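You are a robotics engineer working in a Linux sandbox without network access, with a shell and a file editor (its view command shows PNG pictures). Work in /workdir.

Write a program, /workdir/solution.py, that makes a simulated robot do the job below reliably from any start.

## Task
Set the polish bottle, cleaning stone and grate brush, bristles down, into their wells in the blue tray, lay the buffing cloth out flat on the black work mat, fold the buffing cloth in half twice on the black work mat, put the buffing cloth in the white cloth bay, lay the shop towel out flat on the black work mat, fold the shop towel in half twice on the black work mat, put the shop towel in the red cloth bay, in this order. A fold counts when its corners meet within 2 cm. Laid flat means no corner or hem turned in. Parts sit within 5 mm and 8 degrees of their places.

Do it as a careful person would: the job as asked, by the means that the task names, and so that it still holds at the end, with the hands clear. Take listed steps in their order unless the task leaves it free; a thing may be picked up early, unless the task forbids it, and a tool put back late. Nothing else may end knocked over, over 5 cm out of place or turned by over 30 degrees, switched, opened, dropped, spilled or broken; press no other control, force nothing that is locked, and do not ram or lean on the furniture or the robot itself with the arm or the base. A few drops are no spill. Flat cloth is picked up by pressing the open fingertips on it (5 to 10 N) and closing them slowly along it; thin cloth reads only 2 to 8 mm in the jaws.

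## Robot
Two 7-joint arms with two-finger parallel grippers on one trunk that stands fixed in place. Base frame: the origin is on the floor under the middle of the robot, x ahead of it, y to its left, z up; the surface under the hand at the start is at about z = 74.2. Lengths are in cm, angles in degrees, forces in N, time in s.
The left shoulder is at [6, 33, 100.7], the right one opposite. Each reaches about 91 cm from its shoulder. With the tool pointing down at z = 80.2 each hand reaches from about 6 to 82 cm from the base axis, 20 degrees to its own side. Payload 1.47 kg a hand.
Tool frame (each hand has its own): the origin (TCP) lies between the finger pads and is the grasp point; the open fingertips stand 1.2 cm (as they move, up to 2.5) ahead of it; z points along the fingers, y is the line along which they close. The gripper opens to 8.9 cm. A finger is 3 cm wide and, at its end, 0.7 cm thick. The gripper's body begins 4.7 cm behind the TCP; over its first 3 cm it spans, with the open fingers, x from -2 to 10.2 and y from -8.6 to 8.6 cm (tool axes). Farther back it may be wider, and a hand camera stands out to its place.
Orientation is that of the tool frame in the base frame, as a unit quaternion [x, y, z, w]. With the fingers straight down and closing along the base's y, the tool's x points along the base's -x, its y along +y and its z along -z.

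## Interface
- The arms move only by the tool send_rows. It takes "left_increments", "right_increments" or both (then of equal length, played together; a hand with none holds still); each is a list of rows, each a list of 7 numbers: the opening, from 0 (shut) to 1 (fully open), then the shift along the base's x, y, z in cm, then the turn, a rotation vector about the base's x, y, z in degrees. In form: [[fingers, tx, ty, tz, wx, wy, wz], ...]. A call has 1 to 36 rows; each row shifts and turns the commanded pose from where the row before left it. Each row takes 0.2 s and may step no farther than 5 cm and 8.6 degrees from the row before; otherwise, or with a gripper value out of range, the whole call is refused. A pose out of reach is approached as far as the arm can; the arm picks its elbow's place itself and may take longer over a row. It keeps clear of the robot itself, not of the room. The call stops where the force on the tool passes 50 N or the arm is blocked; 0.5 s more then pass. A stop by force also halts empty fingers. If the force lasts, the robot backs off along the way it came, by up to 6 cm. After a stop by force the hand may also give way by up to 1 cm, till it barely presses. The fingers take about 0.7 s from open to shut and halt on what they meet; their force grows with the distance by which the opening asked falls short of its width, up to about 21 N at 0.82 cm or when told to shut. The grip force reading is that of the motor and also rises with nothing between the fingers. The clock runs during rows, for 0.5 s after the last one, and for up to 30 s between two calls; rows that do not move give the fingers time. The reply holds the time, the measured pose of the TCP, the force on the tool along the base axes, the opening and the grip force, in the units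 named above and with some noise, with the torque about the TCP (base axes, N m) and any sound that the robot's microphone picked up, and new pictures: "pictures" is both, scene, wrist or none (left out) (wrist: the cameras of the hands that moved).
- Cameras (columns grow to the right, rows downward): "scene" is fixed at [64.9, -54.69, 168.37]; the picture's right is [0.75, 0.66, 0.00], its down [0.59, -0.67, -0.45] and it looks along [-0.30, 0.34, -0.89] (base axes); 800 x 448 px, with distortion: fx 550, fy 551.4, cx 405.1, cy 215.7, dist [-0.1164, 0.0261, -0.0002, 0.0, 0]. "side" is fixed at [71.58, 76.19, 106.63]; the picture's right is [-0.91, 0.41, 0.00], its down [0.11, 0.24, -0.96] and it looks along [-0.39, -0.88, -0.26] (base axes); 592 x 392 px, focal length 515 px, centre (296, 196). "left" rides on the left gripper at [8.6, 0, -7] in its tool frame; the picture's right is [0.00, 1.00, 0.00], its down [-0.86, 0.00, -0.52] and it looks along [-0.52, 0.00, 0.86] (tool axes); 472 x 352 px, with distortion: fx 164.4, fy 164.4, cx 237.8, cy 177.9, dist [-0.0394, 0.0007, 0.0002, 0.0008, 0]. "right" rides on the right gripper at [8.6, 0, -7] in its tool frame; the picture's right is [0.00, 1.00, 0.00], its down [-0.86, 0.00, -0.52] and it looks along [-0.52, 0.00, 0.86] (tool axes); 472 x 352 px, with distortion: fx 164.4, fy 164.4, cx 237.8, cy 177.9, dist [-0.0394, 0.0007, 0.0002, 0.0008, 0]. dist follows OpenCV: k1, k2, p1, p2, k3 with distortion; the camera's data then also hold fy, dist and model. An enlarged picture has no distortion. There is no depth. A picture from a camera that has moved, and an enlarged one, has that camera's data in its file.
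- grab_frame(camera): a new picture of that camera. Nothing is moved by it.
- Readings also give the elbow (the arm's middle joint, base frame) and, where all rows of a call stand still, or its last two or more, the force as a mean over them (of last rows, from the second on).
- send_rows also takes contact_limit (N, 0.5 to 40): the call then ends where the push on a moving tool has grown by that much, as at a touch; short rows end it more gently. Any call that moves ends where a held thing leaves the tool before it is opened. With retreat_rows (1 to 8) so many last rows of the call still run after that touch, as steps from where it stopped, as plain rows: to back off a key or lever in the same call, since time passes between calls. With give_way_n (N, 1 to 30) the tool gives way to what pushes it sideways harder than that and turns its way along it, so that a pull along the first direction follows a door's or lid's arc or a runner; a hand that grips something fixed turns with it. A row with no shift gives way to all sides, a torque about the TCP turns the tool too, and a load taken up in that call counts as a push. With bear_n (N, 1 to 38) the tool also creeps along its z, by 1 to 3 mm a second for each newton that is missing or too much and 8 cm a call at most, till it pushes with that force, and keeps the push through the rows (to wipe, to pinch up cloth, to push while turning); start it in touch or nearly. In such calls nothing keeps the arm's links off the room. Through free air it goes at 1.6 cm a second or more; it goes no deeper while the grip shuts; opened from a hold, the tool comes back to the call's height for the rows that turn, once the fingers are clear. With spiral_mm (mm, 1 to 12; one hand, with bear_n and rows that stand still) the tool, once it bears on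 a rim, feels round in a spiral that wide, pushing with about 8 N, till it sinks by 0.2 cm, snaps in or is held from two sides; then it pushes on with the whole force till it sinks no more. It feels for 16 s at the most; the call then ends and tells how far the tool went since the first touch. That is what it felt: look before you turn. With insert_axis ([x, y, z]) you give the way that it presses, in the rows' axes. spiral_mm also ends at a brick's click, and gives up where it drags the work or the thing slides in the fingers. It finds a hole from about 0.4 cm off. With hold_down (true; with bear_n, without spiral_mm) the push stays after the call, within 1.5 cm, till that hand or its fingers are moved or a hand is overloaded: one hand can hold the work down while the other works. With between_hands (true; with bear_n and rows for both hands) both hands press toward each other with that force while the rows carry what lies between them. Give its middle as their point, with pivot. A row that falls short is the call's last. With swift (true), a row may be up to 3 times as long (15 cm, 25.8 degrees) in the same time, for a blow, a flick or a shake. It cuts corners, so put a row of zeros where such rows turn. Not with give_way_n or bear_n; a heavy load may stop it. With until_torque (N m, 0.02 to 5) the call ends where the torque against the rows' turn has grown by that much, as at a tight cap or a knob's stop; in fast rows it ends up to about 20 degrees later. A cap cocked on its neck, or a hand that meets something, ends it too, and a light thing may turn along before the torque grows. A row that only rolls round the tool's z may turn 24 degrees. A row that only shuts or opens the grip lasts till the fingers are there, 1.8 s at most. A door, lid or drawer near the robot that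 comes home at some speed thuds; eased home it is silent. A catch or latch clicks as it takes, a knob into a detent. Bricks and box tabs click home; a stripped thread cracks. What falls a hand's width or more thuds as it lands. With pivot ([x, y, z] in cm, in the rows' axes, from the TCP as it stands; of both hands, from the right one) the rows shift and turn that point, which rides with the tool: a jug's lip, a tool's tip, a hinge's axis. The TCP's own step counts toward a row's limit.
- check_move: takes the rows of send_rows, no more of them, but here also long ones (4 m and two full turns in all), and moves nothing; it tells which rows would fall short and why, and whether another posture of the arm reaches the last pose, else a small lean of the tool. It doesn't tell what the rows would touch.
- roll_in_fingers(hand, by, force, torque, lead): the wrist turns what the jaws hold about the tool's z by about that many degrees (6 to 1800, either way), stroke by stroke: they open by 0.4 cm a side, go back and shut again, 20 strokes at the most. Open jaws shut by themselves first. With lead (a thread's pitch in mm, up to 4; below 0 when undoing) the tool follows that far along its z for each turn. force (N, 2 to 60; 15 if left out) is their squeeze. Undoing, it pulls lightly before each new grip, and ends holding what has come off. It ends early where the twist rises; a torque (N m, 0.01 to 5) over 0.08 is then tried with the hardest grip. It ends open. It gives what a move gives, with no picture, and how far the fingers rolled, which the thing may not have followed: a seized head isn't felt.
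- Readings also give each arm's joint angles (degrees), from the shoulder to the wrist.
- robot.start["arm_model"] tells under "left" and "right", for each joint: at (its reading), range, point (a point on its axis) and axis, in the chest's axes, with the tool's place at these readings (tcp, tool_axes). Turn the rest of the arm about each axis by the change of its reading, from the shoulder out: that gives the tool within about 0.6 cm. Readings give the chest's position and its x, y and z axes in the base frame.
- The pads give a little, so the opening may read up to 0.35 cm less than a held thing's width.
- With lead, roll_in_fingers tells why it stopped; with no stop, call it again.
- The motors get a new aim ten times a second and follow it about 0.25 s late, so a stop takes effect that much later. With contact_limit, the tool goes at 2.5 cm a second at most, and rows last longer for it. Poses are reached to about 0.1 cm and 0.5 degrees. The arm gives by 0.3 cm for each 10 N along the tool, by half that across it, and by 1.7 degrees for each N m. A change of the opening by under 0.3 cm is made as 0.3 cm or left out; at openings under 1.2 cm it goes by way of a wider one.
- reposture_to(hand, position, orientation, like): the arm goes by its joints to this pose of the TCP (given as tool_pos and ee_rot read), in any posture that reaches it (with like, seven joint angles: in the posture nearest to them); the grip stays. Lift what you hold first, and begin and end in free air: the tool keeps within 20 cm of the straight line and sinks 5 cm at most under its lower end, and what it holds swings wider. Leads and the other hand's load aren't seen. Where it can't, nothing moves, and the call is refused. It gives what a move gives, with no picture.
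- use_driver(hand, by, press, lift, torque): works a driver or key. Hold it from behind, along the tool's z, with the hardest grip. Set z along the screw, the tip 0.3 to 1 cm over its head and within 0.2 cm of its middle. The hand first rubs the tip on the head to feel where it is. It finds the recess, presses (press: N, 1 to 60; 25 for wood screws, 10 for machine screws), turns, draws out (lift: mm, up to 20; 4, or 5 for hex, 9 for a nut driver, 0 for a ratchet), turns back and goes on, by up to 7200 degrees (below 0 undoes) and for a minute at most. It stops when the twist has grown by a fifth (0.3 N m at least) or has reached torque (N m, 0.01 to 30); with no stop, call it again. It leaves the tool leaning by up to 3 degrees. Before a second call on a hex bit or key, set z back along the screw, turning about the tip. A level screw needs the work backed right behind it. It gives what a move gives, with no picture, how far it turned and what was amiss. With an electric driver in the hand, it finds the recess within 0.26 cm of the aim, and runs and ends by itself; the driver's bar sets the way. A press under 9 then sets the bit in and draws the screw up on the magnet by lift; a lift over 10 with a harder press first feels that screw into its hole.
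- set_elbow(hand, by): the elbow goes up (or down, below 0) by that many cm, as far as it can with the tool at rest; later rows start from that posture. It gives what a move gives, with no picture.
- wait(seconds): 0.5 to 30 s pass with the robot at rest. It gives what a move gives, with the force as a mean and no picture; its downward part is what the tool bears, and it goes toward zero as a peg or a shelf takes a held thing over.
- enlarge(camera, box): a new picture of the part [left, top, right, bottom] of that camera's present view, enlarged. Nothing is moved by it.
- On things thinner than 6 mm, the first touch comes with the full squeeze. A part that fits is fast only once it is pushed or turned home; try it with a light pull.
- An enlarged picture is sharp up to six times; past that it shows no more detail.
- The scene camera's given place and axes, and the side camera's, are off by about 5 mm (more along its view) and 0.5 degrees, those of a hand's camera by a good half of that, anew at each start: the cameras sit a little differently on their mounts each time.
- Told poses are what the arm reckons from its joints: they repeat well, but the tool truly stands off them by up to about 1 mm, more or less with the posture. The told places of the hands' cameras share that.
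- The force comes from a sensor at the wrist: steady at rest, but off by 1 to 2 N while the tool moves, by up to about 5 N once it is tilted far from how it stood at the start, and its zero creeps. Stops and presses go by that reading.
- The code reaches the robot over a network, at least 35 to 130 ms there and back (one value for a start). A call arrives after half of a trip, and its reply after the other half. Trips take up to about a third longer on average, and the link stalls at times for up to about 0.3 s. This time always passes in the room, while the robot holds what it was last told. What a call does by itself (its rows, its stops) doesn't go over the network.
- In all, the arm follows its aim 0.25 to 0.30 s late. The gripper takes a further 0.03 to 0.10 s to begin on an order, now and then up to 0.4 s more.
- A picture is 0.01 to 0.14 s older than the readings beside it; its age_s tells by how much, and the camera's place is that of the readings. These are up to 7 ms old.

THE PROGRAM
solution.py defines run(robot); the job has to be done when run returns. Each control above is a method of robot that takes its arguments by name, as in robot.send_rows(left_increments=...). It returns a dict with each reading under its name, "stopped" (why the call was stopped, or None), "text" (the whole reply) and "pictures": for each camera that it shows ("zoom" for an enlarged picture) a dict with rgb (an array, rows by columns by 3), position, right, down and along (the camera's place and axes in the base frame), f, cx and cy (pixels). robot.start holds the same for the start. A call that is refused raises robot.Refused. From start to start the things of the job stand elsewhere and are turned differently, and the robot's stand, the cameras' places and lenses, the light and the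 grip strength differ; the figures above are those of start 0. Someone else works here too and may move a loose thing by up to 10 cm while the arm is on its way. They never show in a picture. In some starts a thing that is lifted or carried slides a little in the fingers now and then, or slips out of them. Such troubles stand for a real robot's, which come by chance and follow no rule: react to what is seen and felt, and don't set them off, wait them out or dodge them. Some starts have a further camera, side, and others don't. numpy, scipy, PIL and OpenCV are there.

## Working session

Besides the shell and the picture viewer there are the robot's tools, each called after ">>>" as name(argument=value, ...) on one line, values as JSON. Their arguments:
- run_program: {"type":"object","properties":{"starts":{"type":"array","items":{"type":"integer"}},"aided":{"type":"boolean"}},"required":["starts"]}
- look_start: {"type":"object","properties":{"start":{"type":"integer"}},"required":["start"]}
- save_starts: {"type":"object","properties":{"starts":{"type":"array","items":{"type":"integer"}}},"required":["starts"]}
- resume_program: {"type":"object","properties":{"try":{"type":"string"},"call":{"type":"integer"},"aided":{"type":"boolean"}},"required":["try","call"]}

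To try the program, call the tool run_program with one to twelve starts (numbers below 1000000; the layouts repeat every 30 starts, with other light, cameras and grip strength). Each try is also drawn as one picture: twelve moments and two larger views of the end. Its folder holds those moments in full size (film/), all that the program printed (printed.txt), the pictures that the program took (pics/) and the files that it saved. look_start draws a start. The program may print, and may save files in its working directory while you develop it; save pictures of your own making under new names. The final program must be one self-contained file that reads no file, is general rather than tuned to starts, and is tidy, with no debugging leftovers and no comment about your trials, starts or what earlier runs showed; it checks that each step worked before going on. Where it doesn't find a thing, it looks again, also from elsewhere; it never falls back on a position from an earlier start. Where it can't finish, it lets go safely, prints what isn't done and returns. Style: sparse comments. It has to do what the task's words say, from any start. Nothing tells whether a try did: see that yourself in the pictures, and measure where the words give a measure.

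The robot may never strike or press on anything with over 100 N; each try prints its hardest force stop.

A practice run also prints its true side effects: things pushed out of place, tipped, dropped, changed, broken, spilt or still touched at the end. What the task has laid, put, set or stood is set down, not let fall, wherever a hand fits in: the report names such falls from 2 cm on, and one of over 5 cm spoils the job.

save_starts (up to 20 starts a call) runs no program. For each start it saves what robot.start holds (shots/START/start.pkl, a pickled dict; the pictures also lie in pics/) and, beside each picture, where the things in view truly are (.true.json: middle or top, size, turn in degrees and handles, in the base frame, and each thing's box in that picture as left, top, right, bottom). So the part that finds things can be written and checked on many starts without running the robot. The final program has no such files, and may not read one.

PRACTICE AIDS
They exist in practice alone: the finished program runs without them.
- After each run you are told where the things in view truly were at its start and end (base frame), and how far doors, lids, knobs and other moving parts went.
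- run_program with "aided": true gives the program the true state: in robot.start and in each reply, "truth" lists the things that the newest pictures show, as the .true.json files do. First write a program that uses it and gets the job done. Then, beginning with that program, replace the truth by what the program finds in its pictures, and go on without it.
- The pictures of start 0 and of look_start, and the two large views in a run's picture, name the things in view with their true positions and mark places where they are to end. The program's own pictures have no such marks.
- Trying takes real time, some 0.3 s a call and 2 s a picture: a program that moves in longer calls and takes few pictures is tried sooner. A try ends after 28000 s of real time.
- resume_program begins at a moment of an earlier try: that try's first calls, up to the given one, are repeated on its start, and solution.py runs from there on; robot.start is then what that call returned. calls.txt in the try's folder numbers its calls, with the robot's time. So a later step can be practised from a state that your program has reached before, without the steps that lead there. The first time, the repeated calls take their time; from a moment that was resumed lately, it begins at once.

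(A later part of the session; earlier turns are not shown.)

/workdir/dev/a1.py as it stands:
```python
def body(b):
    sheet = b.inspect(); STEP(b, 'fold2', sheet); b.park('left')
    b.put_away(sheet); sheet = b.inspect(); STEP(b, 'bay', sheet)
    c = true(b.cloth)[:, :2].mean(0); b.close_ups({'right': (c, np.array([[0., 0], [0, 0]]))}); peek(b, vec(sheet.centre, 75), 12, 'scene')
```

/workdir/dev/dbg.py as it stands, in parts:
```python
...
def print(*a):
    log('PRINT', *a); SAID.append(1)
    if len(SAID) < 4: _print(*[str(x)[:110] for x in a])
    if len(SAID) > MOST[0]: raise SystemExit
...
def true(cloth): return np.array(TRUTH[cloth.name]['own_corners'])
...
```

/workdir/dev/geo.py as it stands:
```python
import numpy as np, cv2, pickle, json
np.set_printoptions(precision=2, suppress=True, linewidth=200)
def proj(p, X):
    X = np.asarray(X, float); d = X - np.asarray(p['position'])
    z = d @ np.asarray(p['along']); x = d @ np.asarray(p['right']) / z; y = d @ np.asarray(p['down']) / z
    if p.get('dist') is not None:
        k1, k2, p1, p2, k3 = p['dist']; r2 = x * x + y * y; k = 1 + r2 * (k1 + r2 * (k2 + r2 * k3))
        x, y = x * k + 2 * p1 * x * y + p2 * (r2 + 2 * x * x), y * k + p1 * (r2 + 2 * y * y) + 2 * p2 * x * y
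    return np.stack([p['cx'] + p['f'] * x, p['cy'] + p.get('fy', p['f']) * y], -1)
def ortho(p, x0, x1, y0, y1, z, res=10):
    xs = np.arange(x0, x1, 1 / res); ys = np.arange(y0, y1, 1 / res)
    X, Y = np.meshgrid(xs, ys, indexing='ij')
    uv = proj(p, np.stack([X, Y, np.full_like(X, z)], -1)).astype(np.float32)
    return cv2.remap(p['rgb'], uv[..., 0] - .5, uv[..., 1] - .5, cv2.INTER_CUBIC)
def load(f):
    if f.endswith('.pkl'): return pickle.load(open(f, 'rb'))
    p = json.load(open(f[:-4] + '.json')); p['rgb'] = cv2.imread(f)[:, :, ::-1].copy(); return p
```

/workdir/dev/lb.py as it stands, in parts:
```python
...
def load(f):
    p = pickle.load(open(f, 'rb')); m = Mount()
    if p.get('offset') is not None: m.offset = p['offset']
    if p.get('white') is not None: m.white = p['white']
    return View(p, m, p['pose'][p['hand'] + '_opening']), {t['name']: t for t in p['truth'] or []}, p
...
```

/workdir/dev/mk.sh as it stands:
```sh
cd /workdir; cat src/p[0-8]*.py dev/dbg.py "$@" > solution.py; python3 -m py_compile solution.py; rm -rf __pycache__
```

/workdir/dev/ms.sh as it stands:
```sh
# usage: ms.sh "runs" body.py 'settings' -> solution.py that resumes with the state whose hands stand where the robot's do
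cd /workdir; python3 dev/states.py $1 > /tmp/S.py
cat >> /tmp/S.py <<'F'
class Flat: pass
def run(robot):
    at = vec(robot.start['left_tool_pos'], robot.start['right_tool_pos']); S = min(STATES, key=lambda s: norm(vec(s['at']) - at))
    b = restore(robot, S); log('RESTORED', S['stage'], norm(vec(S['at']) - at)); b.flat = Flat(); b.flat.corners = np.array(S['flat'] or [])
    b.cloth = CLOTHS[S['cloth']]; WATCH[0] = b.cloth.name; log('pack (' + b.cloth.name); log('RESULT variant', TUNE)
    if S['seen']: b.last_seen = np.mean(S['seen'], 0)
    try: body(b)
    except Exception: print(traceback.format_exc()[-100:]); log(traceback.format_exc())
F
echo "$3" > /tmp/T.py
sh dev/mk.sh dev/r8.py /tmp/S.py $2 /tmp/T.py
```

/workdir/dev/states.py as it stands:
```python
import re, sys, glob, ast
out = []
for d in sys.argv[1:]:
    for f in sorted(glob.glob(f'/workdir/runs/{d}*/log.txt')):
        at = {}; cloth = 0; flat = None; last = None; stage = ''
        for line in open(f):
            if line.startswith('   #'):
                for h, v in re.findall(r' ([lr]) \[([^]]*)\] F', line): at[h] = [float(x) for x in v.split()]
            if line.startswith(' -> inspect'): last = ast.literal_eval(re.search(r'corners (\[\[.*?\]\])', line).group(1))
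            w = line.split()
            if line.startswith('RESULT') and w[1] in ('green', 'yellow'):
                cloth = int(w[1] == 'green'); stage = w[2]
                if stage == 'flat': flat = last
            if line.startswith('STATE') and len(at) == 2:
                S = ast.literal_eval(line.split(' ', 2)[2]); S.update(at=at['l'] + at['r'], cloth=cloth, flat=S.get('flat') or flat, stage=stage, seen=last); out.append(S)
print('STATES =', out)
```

```bash
cd /workdir; cat src/p3_body.py; cat dev/dbg.py; cat dev/r8.py
```

```text
# ---------------------------------------------------------------- the arms

SHOULDER = {'left': vec(6, 33), 'right': vec(6, -33)}
SIDE = {'left': 1, 'right': -1}
FULL_WIDTH = 8.9
FINGERS_DOWN = np.diag([-1., 1., -1.])


def tool_axes(yaw, lean=(0, 0)):
    """Yaw 0 has the camera toward the robot; lean is the level vector, in degrees, along which the fingers point."""
    return turn(lean[1], -lean[0], 0) @ turn(0, 0, yaw) @ FINGERS_DOWN


def finger_reach(width):
    """How far the fingertips stand ahead of the TCP."""
    return np.sqrt(5.4 ** 2 - (max(width - 1.9, 0) / 2) ** 2) - 2.88


def spare_reach(hand, place):
    """How much farther the upright tool could go from its shoulder."""
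    return np.sqrt(72.3 ** 2 - max(place[2] - 77, 0) ** 2) - norm(place[:2] - SHOULDER[hand])


def reaching_lean(hand, place):
    return unit(place[:2] - SHOULDER[hand]) * np.clip((1 - spare_reach(hand, place)) / .38, 0, 35)


def wrist_yaw(hand, place, yaw, period=360, near=None):
    """The yaw, among those that differ by the period, that the wrist reaches best."""
    middle = bearing(place[:2] - SHOULDER[hand]) + SIDE[hand] * 172
    options = [yaw + k * period for k in range(-12, 13)]
    allowed = [a for a in options if abs(a - middle) < 168] or [min(options, key=lambda a: abs(a - middle))]
    return min(allowed, key=lambda a: abs(a - (middle if near is None else near)))


class Body:
    def __init__(self, robot):
        self.robot, self.now = robot, robot.start
        self.width = {h: self.opening(h) if self.opening(h) > 5 else 0 for h in HANDS}
        self.mounts = {h: Mount() for h in HANDS}

    def place(self, hand):
        return vec(self.now[hand + '_tool_pos'])

    def axes(self, hand):
        return Rotation.from_quat(self.now[hand + '_ee_rot']).as_matrix()

    def opening(self, hand):
        return self.now[hand + '_opening']

    def force(self, hand):
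        return vec(self.now[hand + '_ft_force'])

    def lean(self, hand):
        z = self.axes(hand)[:, 2]
        return unit(z[:2]) * np.degrees(np.arctan2(norm(z[:2]), -z[2]))

    def yaw(self, hand):
        lean = self.lean(hand)
        yaw = bearing(-turn(-lean[1], lean[0], 0) @ self.axes(hand)[:, 0])
        wound = bearing(self.place(hand)[:2] - SHOULDER[hand]) + SIDE[hand] * (171 + self.now[hand + '_joint angles'][6])
        return wound + wrap(yaw - wound)

    def call(self, control, **arguments):
        try:
            self.now = getattr(self.robot, control)(**arguments)
        except self.robot.Refused as refusal:
            raise Trouble(f'{control} was refused: {refusal}')
        return self.now

    def call_camera(self, control, hand, **arguments):
        return next(iter(getattr(self.robot, control)(camera=hand, **arguments)['pictures'].values()))

    def look(self, hand):
        return View(self.call_camera('grab_frame', hand), self.mounts[hand], self.opening(hand))

    def plan(self, paths, step, spin):
        """Rows for each hand's stations, which may give: to, by, z, yaw, lean, width and the least number of rows."""
        at = {h: dict(to=self.place(h), yaw=self.yaw(h), lean=self.lean(h), width=self.width[h]) for h in paths}
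        rows = {h: [] for h in paths}
        for index in range(max(map(len, paths.values()))):
            goal, count = {}, 1
            for h, path in paths.items():
                station = path[index] if index < len(path) else {}
                g = goal[h] = {key: station.get(key, value) for key, value in at[h].items()}
                g['to'], g['lean'] = vec(g['to']) + station.get('by', 0), vec(g['lean'])
                g['to'][2] = station.get('z', g['to'][2])
                swing = abs(g['yaw'] - at[h]['yaw']) + norm(g['lean'] - at[h]['lean'])
                count = max(count, station.get('rows', 1), int(np.ceil(max(norm(g['to'] - at[h]['to']) / step, swing / spin) - .02)))
            for h, g in goal.items():
                poses = [{key: value + (g[key] - value) * k / count for key, value in at[h].items()} for k in range(count + 1)]
                for a, b in zip(poses, poses[1:]):
                    twist = Rotation.from_matrix(tool_axes(b['yaw'], b['lean']) @ tool_axes(a['yaw'], a['lean']).T)
                    rows[h].append(vec(np.clip(b['width'] / FULL_WIDTH, 0, 1), b['to'] - a['to'], twist.as_rotvec(degrees=True)).tolist())
            at = goal
        return rows, at

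    def move(self, paths, step=4.5, spin=8.2, may_empty=False, **options):
        """Moves the hands together; tells whether a touch ended it, and raises Trouble for any other early end."""
        rows, goal = self.plan(paths, step, spin)
        for first in range(0, max(map(len, rows.values())), 36):
            self.call('send_rows', **{h + '_increments': r[first:first + 36] for h, r in rows.items()}, **options)
            self.width.update({h: r[first:first + 36][-1][0] * FULL_WIDTH for h, r in rows.items()})
            stop = self.now['stopped']
            if stop and 'as much as was asked' in stop:
                return True
            if stop and may_empty and 'left the tool' in stop:
                return False
            if stop:
                raise Trouble(stop)
        free = slice(2) if 'bear_n' in options else slice(3)
        if any(norm((self.place(h) - g['to'])[free]) > 1.2 for h, g in goal.items()):
            raise Trouble('a hand fell short of its place')
        return False

    def go(self, hand, *stations, **options):
        return self.move({hand: stations}, **options)

    def raise_elbow(self, hand, play=35):
        """Brings the arm back into the upright plane through its hand: clear of the walls and of its joints' ends."""
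        share = 1
        for _ in range(6):
            joints = vec(self.now[hand + '_joint angles'])
            if abs(joints[2]) < play and abs(joints[4]) < min(play, 15):
                return
            upright = vec(bearing(self.place(hand)[:2] - SHOULDER[hand]), joints[1] * np.cos(np.radians(joints[2])), 0, joints[3], 0, joints[5:])
            try:
                self.call('reposture_to', hand=hand, position=self.place(hand).tolist(), orientation=self.now[hand + '_ee_rot'],
                          like=(joints + share * (upright - joints)).tolist())
                if share == 1:
                    return
                share = 1
            except Trouble:
                share /= 2

    def fly(self, goals, height=92):
        """Takes empty hands, over everything on the table, to their goals: a place and a yaw each."""
        paths = {}
        for h, (place, yaw) in goals.items():
            here, there = self.place(h), vec(place[:2], max(place[2], height))
            rise = vec(here[:2], max(here[2], height))
            paths[h] = [dict(to=rise, lean=reaching_lean(h, rise)), dict(to=there, yaw=yaw, lean=reaching_lean(h, there))]
            if place[2] < height:
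                paths[h].append(dict(to=place, lean=reaching_lean(h, place)))
        if all(self.place(h)[2] > height - .5 for h in goals):
            paths = {h: path[1:] for h, path in paths.items()}
        self.move(paths)
        for h in goals:
            self.raise_elbow(h)


import pickle, time, traceback
np.set_printoptions(precision=2, suppress=True, linewidth=200)
_print = print
LOG = open('log.txt', 'w', buffering=1)
TRUTH = {}
CALLS = [0]
def log(*a): _print(*a, file=LOG)
SAID = []
def print(*a):
    log('PRINT', *a); SAID.append(1)
    if len(SAID) < 4: _print(*[str(x)[:110] for x in a])
    if len(SAID) > MOST[0]: raise SystemExit
MOST = [6]
def short(x):
    if isinstance(x, Pose): return f'<{x.place} {bearing(x.axes[:, 0]):.0f}>'
    if isinstance(x, (list, tuple)): return '(' + ' '.join(short(v) for v in x[:5]) + ')'
    if isinstance(x, dict): return '{' + ' '.join(f'{k}:{short(v)}' for k, v in x.items()) + '}'
    if isinstance(x, float): return f'{x:.2f}'
    if isinstance(x, np.ndarray): return str(x).replace('\n', '') if x.size < 13 else f'arr{x.shape}'
    if isinstance(x, Sheet): return f'[area {x.area:.0f} corners {x.corners.round(1).tolist()} sides {x.sides} gaps {x.gaps}]'
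    if isinstance(x, Grip): return f'[{x.edge} yaw {x.yaw:.0f}]'
    if callable(x): return ''
    if hasattr(x, 'name'): return x.name
    if isinstance(x, (View, Model, Grid, Mount)) or hasattr(x, 'robot'): return ''
    return str(x)
class Spy:
    def __init__(s, robot): s._r = robot; s.start = robot.start; s.Refused = robot.Refused; s.last = robot.start; s.note(robot.start)
    def note(s, r):
        if 'left_tool_pos' in r: s.last = r
        for t in r.get('truth') or []: TRUTH[t['name']] = t
    def __getattr__(s, name):
        def f(**k):
            CALLS[0] += 1; r = getattr(s._r, name)(**k); s.note(r)
            if name in ('send_rows', 'set_elbow', 'reposture_to'):
                hs = [h for h in HANDS if h + '_increments' in k or k.get('hand') == h]
                odd = [l[:200] for l in r['text'].split('\n') if any(w in l for w in ('out of reach', 'leant', 'sound', 'heard', 'spiral', 'felt'))]
                log(f'   #{CALLS[0]} t{r["time_s"]}', name[:4], {a: b for a, b in k.items() if 'incr' not in a} or '', *[f'{h[0]} {vec(r[h + "_tool_pos"])} F{r[h + "_ft_force"]} op {r[h + "_opening"]} gf {r[h + "_gripper_force"]} ey {r[h + "_elbow"][1]:.0f} j7 {r[h + "_joint angles"][6]:.0f} J{np.round(r[h + "_joint angles"][:5]).astype(int).tolist()}' for h in hs], (r['stopped'] or '')[15:75], *odd)
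            elif name == 'check_move': log(f'   #{CALLS[0]} check', r['text'][:200].replace('\n', ' '))
            elif name in ('grab_frame', 'enlarge'):
                p = list(r['pictures'].values())[0]; cam = k['camera']
                pickle.dump(dict(p, truth=r.get('truth'), hand=cam, offset=BENCH[0].mounts[cam].offset if cam in HANDS else None, white=BENCH[0].mounts[cam].white if cam in HANDS else None, pose={a: b for a, b in s.last.items() if a not in ('pictures', 'truth', 'arm_model')}), open(f'v{CALLS[0]:03d}.pkl', 'wb'))
                log(f'   #{CALLS[0]} {"look" if name == "grab_frame" else "zoom"} {cam}')
                for t in r.get('truth') or []:
                    if 'own_corners' in t and t['name'] == WATCH[0]:
                        c = np.array(t['own_corners']); D = lambda *p: vec([np.linalg.norm(c[i] - c[j]) for i, j in p]).round(1)
                        line = f"      true {str(c.round(1).tolist()).replace(' ', '')} d {D((0, 1), (1, 2), (2, 3), (3, 0), (0, 2), (1, 3))} open {t['lies_open']} top {t['top_z']}"
                        if line != getattr(s, 'line', 0): log(line)
                        s.line = line
                    elif t['name'] == WATCH[0]: log('      true', t['centre'], 'yaw', t['yaw'], 'tilt', t['tilt'])
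            return r
        return f
BENCH = [None]; WATCH = [None]
def traced(owner, name):
    g = getattr(owner, name) if owner else globals()[name]
    def f(*a, **k):
        if owner:
            BENCH[0] = a[0]
            for x in a[1:2]:
                if hasattr(x, 'name'): WATCH[0] = x.name
            log(name, short(a[1:]))
        out = g(*a, **k)
        if out is not None: log(' ->', name, short(out))
        return out
    setattr(owner, name, f) if owner else globals().__setitem__(name, f)
def trace(owner, *names):
    for n in names:
        if owner is None or hasattr(owner, n): traced(owner, n)
trace(Bench, 'survey', 'calibrate_right', 'candidates', 'approach', 'locate', 'insert', 'is_seated', 'back_off', 'stow', 'rearrange', 'shift', 'refit_tray', 'free_spot', 'calibrate_left')
trace(None, 'fit')
trace(Folder, 'inspect', 'aim', 'pinch', 'tighten', 'fetch', 'spread', 'first_fold', 'second_fold', 'put_away', 'smooth', 'lay_out', 'pack', 'unfold', 'adjust', 'drop_cloth')
def state(b): log('STATE', CALLS[0], repr(dict(tray=(b.tray.place.tolist(), bearing(b.tray.axes[:, 0])), mat=(b.mat.place.tolist(), bearing(b.mat.axes[:, 0])), mounts={h: (m.offset.tolist(), m.white.tolist()) for h, m in b.mounts.items()})))
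def restore(robot, S):
    b = Folder(Spy(robot)); BENCH[0] = b; b.seated = list(PARTS)
    b.tray, b.mat = (Pose(S[k][0], turn(0, 0, S[k][1])) for k in ('tray', 'mat'))
    for h, (o, w) in S['mounts'].items(): b.mounts[h].offset, b.mounts[h].white = vec(o), np.float32(w)
    b.last_seen = b.work_spot(); state(b); return b
def zoom(b, h, box=(100, 60, 372, 260)): b.robot.enlarge(camera=h, box=list(box))
CAMS = {}
def peek(b, X, rad=9, cam='side'):
    if cam not in CAMS: CAMS[cam] = b.robot.grab_frame(camera=cam)['pictures'][cam]
    p = CAMS[cam]; H, W = p['rgb'].shape[:2]
    d = vec(X) - p['position']; z = d @ p['along']; u = p['cx'] + p['f'] * (d @ p['right']) / z; v = p['cy'] + p['f'] * (d @ p['down']) / z; w = p['f'] * rad / z
    b.robot.enlarge(camera=cam, box=[int(max(0, u - w)), int(max(0, v - w * .6)), int(min(W, u + w)), int(min(H, v + w * .6))])
def true(cloth): return np.array(TRUTH[cloth.name]['own_corners'])
def tr(b, tag='', h='right'): log('TAG', tag); b.robot.grab_frame(camera=h)
def pats(b, ways, layers, hover=2.5):
    touch = MAT + finger_reach(0) + .1 * layers - .05
    b.move({h: [dict(z=max(b.place(h)[2], 82), width=0), dict(to=vec(w[0][0][0], 82), yaw=w[0][1], lean=(0, 0))] for h, w in ways.items()})
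    b.move({h: [s for pts, yaw in w for s in [dict(to=vec(pts[0], touch + hover), yaw=yaw, rows=2)] + [dict(to=vec(p, touch + (.35 if k < len(pts) - 1 else 0)), rows=4) for k, p in enumerate(pts)] + [dict(rows=2), dict(z=touch + hover, rows=2)]] + [dict(z=84)] for h, w in ways.items()}, may_empty=True)
def tag(b, cloth, what):
    c = true(cloth); t = TRUTH[cloth.name]; D = lambda *p: vec([np.linalg.norm(c[i] - c[j]) for i, j in p]).round(1)
    log('RESULT', cloth.tint, what, '#%d' % CALLS[0], 'open', t['lies_open'], 'top', t['top_z'], str(c.round(1).tolist()).replace(' ', ''), D((0, 1), (1, 2), (2, 3), (3, 0), (0, 2), (1, 3)))
def rel(b, cloth, what, axis=None):
    tr(b); c = true(cloth); d = c[1:] - c[0]; P = np.linalg.norm(c[:, None] - c, axis=-1).max(); H = np.linalg.norm((c[:, None] - c)[..., :2], axis=-1).max()
    log('RESULT', cloth.tint, what, '#%d' % CALLS[0], 'hand', b.place('right').round(1), 'op', b.opening('right'), 'c0', c[0].round(1), 'rel', str(d.round(1).tolist()).replace(' ', ''), f'max {P:.1f} xy {H:.1f}')
def HOOK(b, what): pass
trace(Folder, 'crimp', 'true_up', 'square_up', 'withdraw', 'iron', 'scoop', 'settle', 'lift_packet')
STAGE = ['']
J = lambda a: str(np.round(a, 1).tolist()).replace(' ', '')
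def line4(cloth):
    c = true(cloth); D = np.linalg.norm(c[:, None] - c, axis=-1); H = np.linalg.norm((c[:, None] - c)[..., :2], axis=-1)
    return f'c0 {J(c[0])} rel {J(c[1:] - c[0])} max {D.max():.1f} xy {H.max():.1f}'
def SEEN(b, what, *a):
    c = true(b.cloth)[:, :2]
    if what == 'corners':
        ends, bottom, ways, gap, shift = a
        log('RESULT   corners', f'gap {gap:.1f} shift {J(shift)} err c0 {J(ways @ (bottom - c[0]))}', *[f'c{k + 1} {J(e - ways @ (c[k + 1] - bottom))}' for k, e in enumerate(ends)])
    else: log('RESULT  ', what, *[x if isinstance(x, str) else J(x) for x in a])
def HOOK(b, what, *a):
    if what == 'close': log('CLOSE2', b.cloth.tint, STAGE[0], a[0], CALLS[0], a[1].round(2).tolist(), a[2].round(3).tolist()); return
    if what in ('scooped', 'over'):
        tr(b); log('RESULT', b.cloth.tint, what, '#%d' % CALLS[0], line4(b.cloth))
        if what == 'over' and PEEK: peek(b, b.place('right') - 7 * UP, 11, 'scene')
        return
    if what in ('loose', 'drawn', 'closed') and PEEK:
        tr(b); log('RESULT', b.cloth.tint, what, '#%d' % CALLS[0], line4(b.cloth), b.force('right'))
    if what in ('loose', 'drawn'): return
    if what == 'right': zoom(b, 'right', (170, 130, 302, 230))
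    log('RESULT   hook', what, 'op', b.opening('right'), b.opening('left'), 'gf', b.now['right_gripper_force'])
def STEP(b, what, s):
    cloth = b.cloth; STAGE[0] = what
    if s is None: tr(b)
    c = true(cloth); D = np.linalg.norm(c[:, None] - c, axis=-1)
    if what in ('fold2', 'bay', 'square'): line = line4(cloth)
    elif what == 'fold1': line = f'{J(c[2] - c[1])} {J(c[3] - c[0])} max {max(D[1, 2], D[0, 3]):.1f}'
    else: line = f"open {TRUTH[cloth.name]['lies_open']} top {TRUTH[cloth.name]['top_z']} {J(c)}"
    log('RESULT', cloth.tint, what, '#%d' % CALLS[0], line)
    if s: log('RESULT   seen', f'area {s.area:.0f} sides {s.sides.round(1)} gaps {s.gaps.round(1)} corners {J(s.corners)}'); state(b)
PEEK = False
def run(robot):
    b = Folder(Spy(robot)); BENCH[0] = b; MOST[0] = 7
    v = min(POSES, key=lambda p: norm(vec(p[1]) - vec(robot.start['right_tool_pos'], robot.start['left_tool_pos'])))[0]; TUNE.update(VARIANTS[v % len(VARIANTS)]); log('RESULT variant', VARIANTS[v % len(VARIANTS)]); CLOTHS[1].bite = TUNE['bite']
    try:
        views = b.survey()
        for part in PARTS: b.stow(part, views)
        b.park('right'); b.calibrate_left(); state(b)
        for cloth in CLOTHS: log('RESULT packed', b.pack(cloth))
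        b.back_off()
    except Exception: print(traceback.format_exc()[-100:]); log(traceback.format_exc())
```

```bash
cd /workdir; sed -i "s/^TUNE = .*/TUNE = {'side': 0, 'from': 4.6, 'lean': 35, 'bear': 10, 'bite': 2.7, 'way': ((1.5, 4.5, 0), (1.8, 1.3, 0)), 'aside': 0, 'at': 3.9}/" src/p6_cloth.py; sh dev/ms.sh "099_start18" dev/a1.py "PEEK=True; TUNE.update({'side':1,'from':6})"
```

```text
(no output)
```

>>> resume_program(try="099_start18", call=176, aided=true)

```text
start 18: the program ran to its end; ended at 365 s after 37 calls; force stops 0; side effects: none; picture: runs/112_start18/film.png
truly, at the start (base frame, cm): polish bottle middle [60.8, -11.6, 80.1], turned -29.0 degrees; cleaning stone middle [53.4, 3.0, 76.3], turned 70.0 degrees; grate brush middle [44.5, -7.0, 76.1], turned 7.0 degrees; buffing cloth middle [42.0, 32.6, 74.6], its own corners [[31.5, 46.2, 74.1], [33.3, 19.6, 74.1], [51.9, 19.1, 74.1], [51.5, 45.3, 74.1]], 62% lying open; black work mat top [50.6, -1.1, 74.2], turned -90.0 degrees; white cloth bay top [41.6, -35.3, 74.3], turned -90.0 degrees; shop towel middle [68.8, 37.0, 74.9], its own corners [[59.8, 49.4, 74.1], [57.8, 23.4, 74.2], [79.8, 25.5, 74.1], [78.1, 51.2, 74.1]], 60% lying open; red cloth bay top [59.6, -35.3, 74.3], turned -90.0 degrees; care kit tray middle [50.6, -32.1, 75.5], turned -90.0 degrees
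truly, at the end (base frame, cm): polish bottle middle [37.9, -22.5, 80.3], turned -24.0 degrees; cleaning stone middle [46.5, -22.5, 76.5], turned 90.0 degrees; grate brush middle [60.1, -22.6, 76.3], turned -91.0 degrees; buffing cloth middle [41.3, -35.3, 75.0], its own corners [[32.9, -40.2, 74.7], [35.0, -41.0, 74.4], [33.5, -40.5, 74.5], [34.0, -40.9, 74.7]], 26% lying open; black work mat top [50.6, -1.1, 74.2], turned -90.0 degrees; white cloth bay top [41.6, -35.3, 74.3], turned -90.0 degrees; shop towel middle [68.8, 37.0, 74.9], its own corners [[59.8, 49.4, 74.1], [57.8, 23.4, 74.2], [79.8, 25.5, 74.1], [78.1, 51.2, 74.1]], 60% lying open; red cloth bay top [59.6, -35.3, 74.3], turned -90.0 degrees; care kit tray middle [50.6, -32.1, 75.5], turned -90.0 degrees
```

```bash
cd /workdir; grep -E "RESULT|PRINT|Error" runs/112_start18/log.txt | cut -c1-260
```

```text
RESULT variant {'side': 1, 'from': 6, 'lean': 35, 'bear': 10, 'bite': 2.7, 'way': ((1.5, 4.5, 0), (1.8, 1.3, 0)), 'aside': 0, 'at': 3.9}
RESULT yellow fold2 #3 c0 [35.8,15.1,74.3] rel [[0.2,-0.4,1.3],[0.0,0.2,1.1],[0.4,-0.3,0.2]] max 1.4 xy 0.6
RESULT   seen area 184 sides [14.9 13.9 14.2 13.5] gaps [0.5 0.8 1.3 0.4] corners [[34.5,1.8],[49.3,0.9],[50.1,14.8],[35.9,15.2]]
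RESULT yellow drawn #17 c0 [35.8,15.1,74.3] rel [[0.0,-0.8,1.4],[-0.1,0.1,1.1],[0.3,-0.3,0.2]] max 1.6 xy 0.9 [ 0.   0.  -0.3]
RESULT yellow closed #19 c0 [35.8,15.1,74.3] rel [[0.2,-0.7,1.3],[-0.1,0.1,1.1],[0.3,-0.3,0.2]] max 1.5 xy 0.9 [-2.8 -0.1  4.9]
RESULT   hook closed op 0.32 0.0 gf 27.6
RESULT yellow scooped #21 c0 [35.8,15.1,74.3] rel [[0.4,-0.4,1.3],[-0.2,0.1,1.1],[0.2,-0.3,0.2]] max 1.4 xy 0.8
RESULT yellow over #27 c0 [41.4,-41.4,88.2] rel [[2.9,0.7,1.8],[1.5,0.7,-0.1],[0.5,0.0,1.0]] max 3.5 xy 3.0
RESULT yellow bay #33 c0 [32.9,-40.2,74.7] rel [[2.1,-0.8,-0.3],[0.6,-0.3,-0.2],[1.1,-0.7,0.0]] max 2.3 xy 2.2
RESULT   seen area 195 sides [15.1 14.5 16.5 12.7] gaps [0.5 0.8 1.  0.7] corners [[32.6,-40.6],[47.4,-43.5],[49.9,-29.3],[33.5,-27.9]]
```

```bash
cd /workdir; ls runs/112_start18 runs/112_start18/pics | head -60; cat dev/pk.py; cat runs/112_start18/log.txt | cut -c1-230 | tail -60
```

```text
runs/112_start18:
calls.txt
film
film.png
log.txt
pics
printed.txt
solution.py
v002.pkl
v003.pkl
v006.pkl
v008.pkl
v010.pkl
v017.pkl
v019.pkl
v021.pkl
v027.pkl
v028.pkl
v029.pkl
v033.pkl
v035.pkl
v036.pkl
v037.pkl

runs/112_start18/pics:
211_right.json
211_right.png
213_left.json
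213_left.png
214_right.json
214_right.png
217_right.json
217_right.png
219_right.json
219_right.png
221_right.json
221_right.png
229_right.json
229_right.png
231_right.json
231_right.png
233_right.json
233_right.png
240_right.json
240_right.png
241_scene.json
241_scene.png
242_zoom.json
242_zoom.png
246_right.json
246_right.png
248_right.json
248_right.png
249_zoom.json
249_zoom.png
250_zoom.json
250_zoom.png
import sys; sys.path.insert(0,'/workdir/dev')
from geo import *
# usage: pk.py cols width files...
cols, w = int(sys.argv[1]), int(sys.argv[2]); ims = []
for f in sys.argv[3:]:
    im = load(f)['rgb'][:, :, ::-1]; im = cv2.resize(im, (w, int(im.shape[0] * w / im.shape[1])), interpolation=cv2.INTER_CUBIC if w > im.shape[1] else cv2.INTER_AREA)
    cv2.putText(im, '/'.join(f.split('/')[-2:])[4:-4], (4, 14), 0, .5, (0, 255, 255), 1); ims.append(im)
h = max(i.shape[0] for i in ims); ims = [np.vstack([i, np.zeros((h - i.shape[0], w, 3), np.uint8)]) for i in ims]
ims += [np.zeros((h, w, 3), np.uint8)] * (-len(ims) % cols)
cv2.imwrite('/workdir/view/m.png', np.vstack([np.hstack(ims[i:i + cols]) for i in range(0, len(ims), cols)]))
 -> fit (<[ 50.4  -32.15  76.35] -0> 0.60)
 -> fit (<[ 50.4  -32.15  76.35] -0> 0.60)
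 -> fit (<[ 53.03 -32.16  76.35] -0> 0.35)
 -> fit (<[ 48.77 -32.14  76.35] -0> 0.41)
 -> refit_tray ( )
lift_packet ([area 184 corners [[34.5, 1.8], [49.3, 0.9], [50.1, 14.8], [35.9, 15.2]] sides [14.9  13.87 14.24 13.51] gaps [0.53 0.75 1.33 0.39]])
aim ([area 184 corners [[34.5, 1.8], [49.3, 0.9], [50.1, 14.8], [35.9, 15.2]] sides [14.9  13.87 14.24 13.51] gaps [0.53 0.75 1.33 0.39]] )
   #9 t320.9 send  r [48.34  8.12 86.11] F[0.5, 0.0, 0.3] op 0.0 gf 23.0 ey -19 j7 -43 J[48, 29, -5, 96, 3] 
   #10 look right
 -> aim {right:[[49.27  8.02] yaw -95]}
   #11 t323.3 send  r [49.33  7.97 77.81] F[-0.3, 0.0, 0.1] op 4.51 gf 0.0 ey -17 j7 -53 J[33, 65, 4, 49, 18] 
   #12 t325.5 send  l [34.41  9.26 85.95] F[-0.4, 0.1, -0.2] op 0.0 gf 22.9 ey 31 j7 29 J[12, -10, 29, 146, 7] 
   #13 t327.3 send  l [39.05  8.89 77.74] F[-0.5, 0.5, 2.9] op 0.0 gf 22.8 ey 30 j7 62 J[8, 8, 26, 149, -36] 
   #14 t328.3 send {'bear_n': 3, 'hold_down': True} l [39.04  8.91 77.74] F[-0.5, 0.5, 2.8] op 0.0 gf 22.7 ey 30 j7 62 J[8, 8, 26, 149, -36] 
   #15 t329.5 send {'bear_n': 12, 'hold_down': True} l [39.25  8.86 77.46] F[-1.9, 0.9, 6.5] op 0.0 gf 23.0 ey 29 j7 65 J[9, 9, 24, 148, -40] 
scoop ([[49.27  8.02] yaw -95])
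   #16 t333.7 send  r [48.22  8.09 77.16] F[0.0, 0.0, -0.3] op 1.23 gf 0.6 ey -17 j7 -53 J[33, 62, 5, 55, 18] 
TAG 
   #17 look right
      true [[35.8,15.1,74.3],[35.8,14.3,75.7],[35.7,15.2,75.4],[36.1,14.8,74.5]] d [1.6 1.  1.1 0.5 1.1 1.3] open 0.25 top 76.7
RESULT yellow drawn #17 c0 [35.8,15.1,74.3] rel [[0.0,-0.8,1.4],[-0.1,0.1,1.1],[0.3,-0.3,0.2]] max 1.6 xy 0.9 [ 0.   0.  -0.3]
   #18 t335.1 send  r [48.69  8.18 77.04] F[-2.8, -0.1, 4.9] op 0.32 gf 27.6 ey -17 j7 -53 J[32, 64, 5, 52, 18] 
TAG 
   #19 look right
      true [[35.8,15.1,74.3],[36.0,14.4,75.6],[35.7,15.2,75.4],[36.1,14.8,74.5]] d [1.5 0.9 1.1 0.5 1.1 1.2] open 0.25 top 76.7
RESULT yellow closed #19 c0 [35.8,15.1,74.3] rel [[0.2,-0.7,1.3],[-0.1,0.1,1.1],[0.3,-0.3,0.2]] max 1.5 xy 0.9 [-2.8 -0.1  4.9]
RESULT   hook closed op 0.32 0.0 gf 27.6
   #20 t338.3 send  l [24.34 10.15 91.94] F[-0.2, -0.1, 0.1] op 0.0 gf 23.1 ey 37 j7 34 J[28, -35, 22, 154, 14] 
TAG 
   #21 look right
      true [[35.8,15.1,74.3],[36.2,14.7,75.6],[35.6,15.2,75.4],[36.0,14.8,74.5]] d [1.4 0.8 1.1 0.4 1.1 1.1] open 0.25 top 76.7
RESULT yellow scooped #21 c0 [35.8,15.1,74.3] rel [[0.4,-0.4,1.3],[-0.2,0.1,1.1],[0.2,-0.3,0.2]] max 1.4 xy 0.8
   #22 t341.3 send  l [41.93 37.95 98.1 ] F[-0.5, -0.1, -0.1] op 0.0 gf 22.6 ey 35 j7 -4 J[6, -21, -12, 135, -5] 
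   #23 t345.7 send  r [ 38.78   8.94 103.8 ] F[0.5, 0.1, -0.1] op 0.24 gf 27.6 ey -25 j7 -32 J[52, 10, 0, 93, -1] 
   #24 t347.3 send  r [ 38.87   8.92 103.85] F[0.2, 0.0, -0.2] op 0.24 gf 28.1 ey -25 j7 2 J[53, 10, -1, 92, 0] 
   #25 t351.6 send  r [ 41.56 -35.72 104.  ] F[0.5, 0.4, -0.4] op 0.24 gf 28.0 ey -38 j7 95 J[20, -26, -20, 128, -9] 
   #26 t352.9 repo {'hand': 'right', 'position': [41.56, -35.72, 104.0], 'orientation': [-0.706, 0.708, -0.004, -0.001], 'like': [-4.374062010488011, -24.338038878355025, 0.0, 128.2, 0.0, 76.3, 94.6]} r [ 41.59 -35.64 104.  ] F[0.
TAG 
   #27 look right
      true [[41.4,-41.4,88.2],[44.3,-40.7,90.0],[42.9,-40.7,88.1],[41.9,-41.4,89.2]] d [3.5 2.4 1.6 1.1 1.7 2.6] open 0.07 top 103.8
RESULT yellow over #27 c0 [41.4,-41.4,88.2] rel [[2.9,0.7,1.8],[1.5,0.7,-0.1],[0.5,0.0,1.0]] max 3.5 xy 3.0
   #28 look scene
      true [[41.5,-41.5,88.2],[44.4,-40.7,90.0],[43.0,-40.7,88.1],[42.0,-41.4,89.2]] d [3.5 2.4 1.6 1.1 1.7 2.6] open 0.07 top 103.8
   #29 zoom scene
      true [[41.6,-41.5,88.2],[44.5,-40.7,90.0],[43.0,-40.7,88.1],[42.1,-41.4,89.2]] d [3.5 2.4 1.6 1.1 1.6 2.6] open 0.07 top 103.8
   #30 t359.5 send  r [ 47.63 -35.78  77.78] F[-0.4, 0.1, -0.2] op 0.24 gf 27.8 ey -34 j7 85 J[-1, 30, -4, 109, 2] 
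   #31 t362.9 send  r [ 49.09 -35.85  91.95] F[0.1, 0.2, 0.1] op 2.42 gf 0.1 ey -33 j7 86 J[0, -4, -4, 129, 0] 
inspect ()
   #32 t364.1 send  r [ 41.48 -29.78  94.01] F[0.5, 0.4, 0.2] op 2.42 gf 0.0 ey -33 j7 95 J[4, -20, 1, 142, 0] 
   #33 look right
      true [[32.9,-40.2,74.7],[35.0,-41.0,74.4],[33.5,-40.5,74.5],[34.0,-40.9,74.7]] d [2.3 1.6 0.7 1.3 0.7 1. ] open 0.26 top 77.8
 -> inspect [area 195 corners [[32.6, -40.6], [47.4, -43.5], [49.9, -29.3], [33.5, -27.9]] sides [15.08 14.46 16.45 12.72] gaps [0.45 0.83 1.01 0.68]]
RESULT yellow bay #33 c0 [32.9,-40.2,74.7] rel [[2.1,-0.8,-0.3],[0.6,-0.3,-0.2],[1.1,-0.7,0.0]] max 2.3 xy 2.2
RESULT   seen area 195 sides [15.1 14.5 16.5 12.7] gaps [0.5 0.8 1.  0.7] corners [[32.6,-40.6],[47.4,-43.5],[49.9,-29.3],[33.5,-27.9]]
STATE 33 {'tray': ([50.532710250917404, -32.115742684542305, 76.34999451928194], -0.17221361310824318), 'mat': ([50.53954617841041, -1.0194291372545152, 74.20003678375336], -0.08561476350845938), 'mounts': {'left': ([-0.0603791133
   #34 t365.1 send  r [ 33.89 -32.08  92.02] F[0.0, 0.3, 0.3] op 2.42 gf 0.1 ey -34 j7 92 J[2, -36, -1, 157, 0] 
   #35 look right
   #36 zoom right
CLOSE2 yellow bay right 36 [33.85, -40.65] [[0.0, 0.0], [0.0, 0.0]]
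   #37 zoom scene
```

View /workdir/runs/112_start18/film.png

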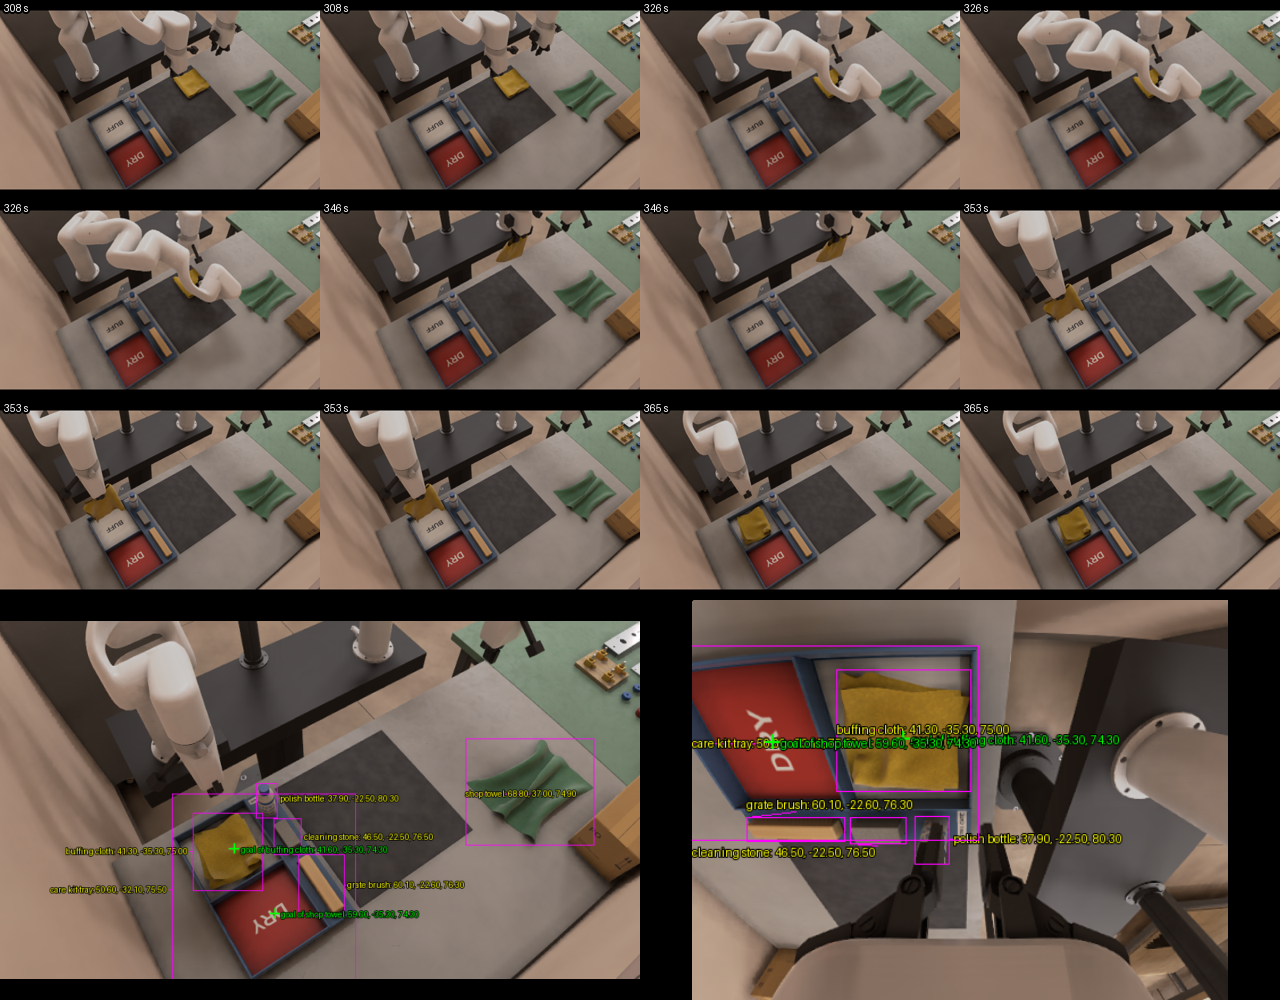

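```bash
cd /workdir; sh dev/ms.sh "099_start18" dev/a1.py "PEEK=True; TUNE.update({'side':1,'from':5,'way':((1.5,4.5,0),(1.5,1.3,0),(.8,1.3,0))})"; python3 - <<'E'
import pickle,json,glob
for n in range(30):
    f=glob.glob(f'/workdir/shots/{n}/pics/*scene.true.json')
    if not f: continue
    t=json.load(open(f[0])); t=t if isinstance(t,list) else t.get('things',t)
    m=[x for x in t if 'mat' in x['name']][0]; print(n,(m.get('top') or m.get('centre'))[:2],end='; ')
E
```

```text
0 [40.6, -11.1]; 1 [40.6, -1.1]; 2 [45.6, 3.9]; 3 [55.6, -1.1]; 4 [50.6, -11.1]; 5 [40.6, -6.1]; 6 [40.6, -11.1]; 7 [50.6, -11.1]; 8 [45.6, -11.1]; 9 [45.6, 3.9]; 10 [50.6, -1.1]; 11 [55.6, -1.1]; 12 [50.6, -1.1]; 13 [50.6, -11.1]; 14 [50.6, -6.1]; 15 [45.6, -1.1]; 16 [40.6, -1.1]; 17 [50.6, -11.1]; 18 [50.6, -1.1]; 19 [40.6, -6.1]; 20 [40.6, -11.1]; 21 [50.6, -1.1]; 22 [50.6, -11.1]; 23 [50.6, -1.1]; 24 [45.6, -1.1]; 25 [55.6, -1.1]; 26 [40.6, -1.1]; 27 [40.6, -6.1]; 28 [50.6, -11.1]; 29 [40.6, -11.1]; 
```

>>> resume_program(try="099_start18", call=176, aided=true)

```text
start 18: the program ran to its end; ended at 364 s after 37 calls; force stops 0; side effects: none; picture: runs/113_start18/film.png
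truly, at the start (base frame, cm): polish bottle middle [60.8, -11.6, 80.1], turned -29.0 degrees; cleaning stone middle [53.4, 3.0, 76.3], turned 70.0 degrees; grate brush middle [44.5, -7.0, 76.1], turned 7.0 degrees; buffing cloth middle [42.0, 32.6, 74.6], its own corners [[31.5, 46.2, 74.1], [33.3, 19.6, 74.1], [51.9, 19.1, 74.1], [51.5, 45.3, 74.1]], 62% lying open; black work mat top [50.6, -1.1, 74.2], turned -90.0 degrees; white cloth bay top [41.6, -35.3, 74.3], turned -90.0 degrees; shop towel middle [68.8, 37.0, 74.9], its own corners [[59.8, 49.4, 74.1], [57.8, 23.4, 74.2], [79.8, 25.5, 74.1], [78.1, 51.2, 74.1]], 60% lying open; red cloth bay top [59.6, -35.3, 74.3], turned -90.0 degrees; care kit tray middle [50.6, -32.1, 75.5], turned -90.0 degrees
truly, at the end (base frame, cm): polish bottle middle [37.9, -22.5, 80.3], turned -24.0 degrees; cleaning stone middle [46.5, -22.5, 76.5], turned 90.0 degrees; grate brush middle [60.1, -22.6, 76.3], turned -91.0 degrees; buffing cloth middle [41.1, -35.7, 74.9], its own corners [[33.3, -41.1, 74.5], [34.9, -41.2, 74.5], [34.6, -43.3, 74.5], [34.6, -42.1, 75.0]], 28% lying open; black work mat top [50.6, -1.1, 74.2], turned -90.0 degrees; white cloth bay top [41.6, -35.3, 74.3], turned -90.0 degrees; shop towel middle [68.8, 37.0, 74.9], its own corners [[59.8, 49.4, 74.1], [57.8, 23.4, 74.2], [79.8, 25.5, 74.1], [78.1, 51.2, 74.1]], 60% lying open; red cloth bay top [59.6, -35.3, 74.3], turned -90.0 degrees; care kit tray middle [50.6, -32.1, 75.5], turned -90.0 degrees
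```

```bash
cd /workdir; grep -E "RESULT|PRINT|Error" runs/113_start18/log.txt | cut -c1-260; python3 dev/pk.py 3 470 runs/112_start18/v017.pkl runs/112_start18/v029.pkl runs/112_start18/v037.pkl runs/113_start18/v017.pkl runs/113_start18/v029.pkl runs/113_start18/v037.pkl
```

```text
RESULT variant {'side': 1, 'from': 5, 'lean': 35, 'bear': 10, 'bite': 2.7, 'way': ((1.5, 4.5, 0), (1.5, 1.3, 0), (0.8, 1.3, 0)), 'aside': 0, 'at': 3.9}
RESULT yellow fold2 #3 c0 [35.8,15.1,74.3] rel [[0.2,-0.4,1.3],[0.0,0.2,1.1],[0.4,-0.3,0.2]] max 1.4 xy 0.6
RESULT   seen area 183 sides [14.9 13.7 14.  13.5] gaps [0.5 0.7 1.2 0.4] corners [[34.4,1.8],[49.3,1.0],[49.9,14.7],[35.9,15.2]]
RESULT yellow drawn #17 c0 [35.8,15.1,74.3] rel [[0.4,-0.6,1.5],[-0.1,0.1,1.1],[0.4,-0.3,0.2]] max 1.7 xy 0.9 [-0.3  0.1 -0.4]
RESULT yellow closed #19 c0 [35.8,15.1,74.3] rel [[1.1,-0.4,1.3],[0.1,0.1,1.0],[0.4,-0.4,0.2]] max 1.7 xy 1.2 [-4.7 -0.3  3.5]
RESULT   hook closed op 0.32 0.0 gf 27.8
RESULT yellow scooped #21 c0 [36.0,15.2,74.3] rel [[1.7,0.0,1.1],[1.0,0.7,1.0],[1.1,0.0,0.1]] max 2.0 xy 1.7
RESULT yellow over #27 c0 [40.4,-42.6,88.5] rel [[1.9,0.9,1.3],[2.3,-0.5,0.7],[0.5,-0.3,1.4]] max 2.5 xy 2.4
RESULT yellow bay #33 c0 [33.3,-41.1,74.5] rel [[1.6,-0.1,0.0],[1.3,-2.2,0.0],[1.3,-1.0,0.5]] max 2.6 xy 2.6
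RESULT   seen area 205 sides [14.8 14.5 15.5 15.3] gaps [1.1 1.4 0.5 1. ] corners [[33.7,-43.7],[48.5,-43.2],[48.1,-28.7],[32.6,-28.5]]
```

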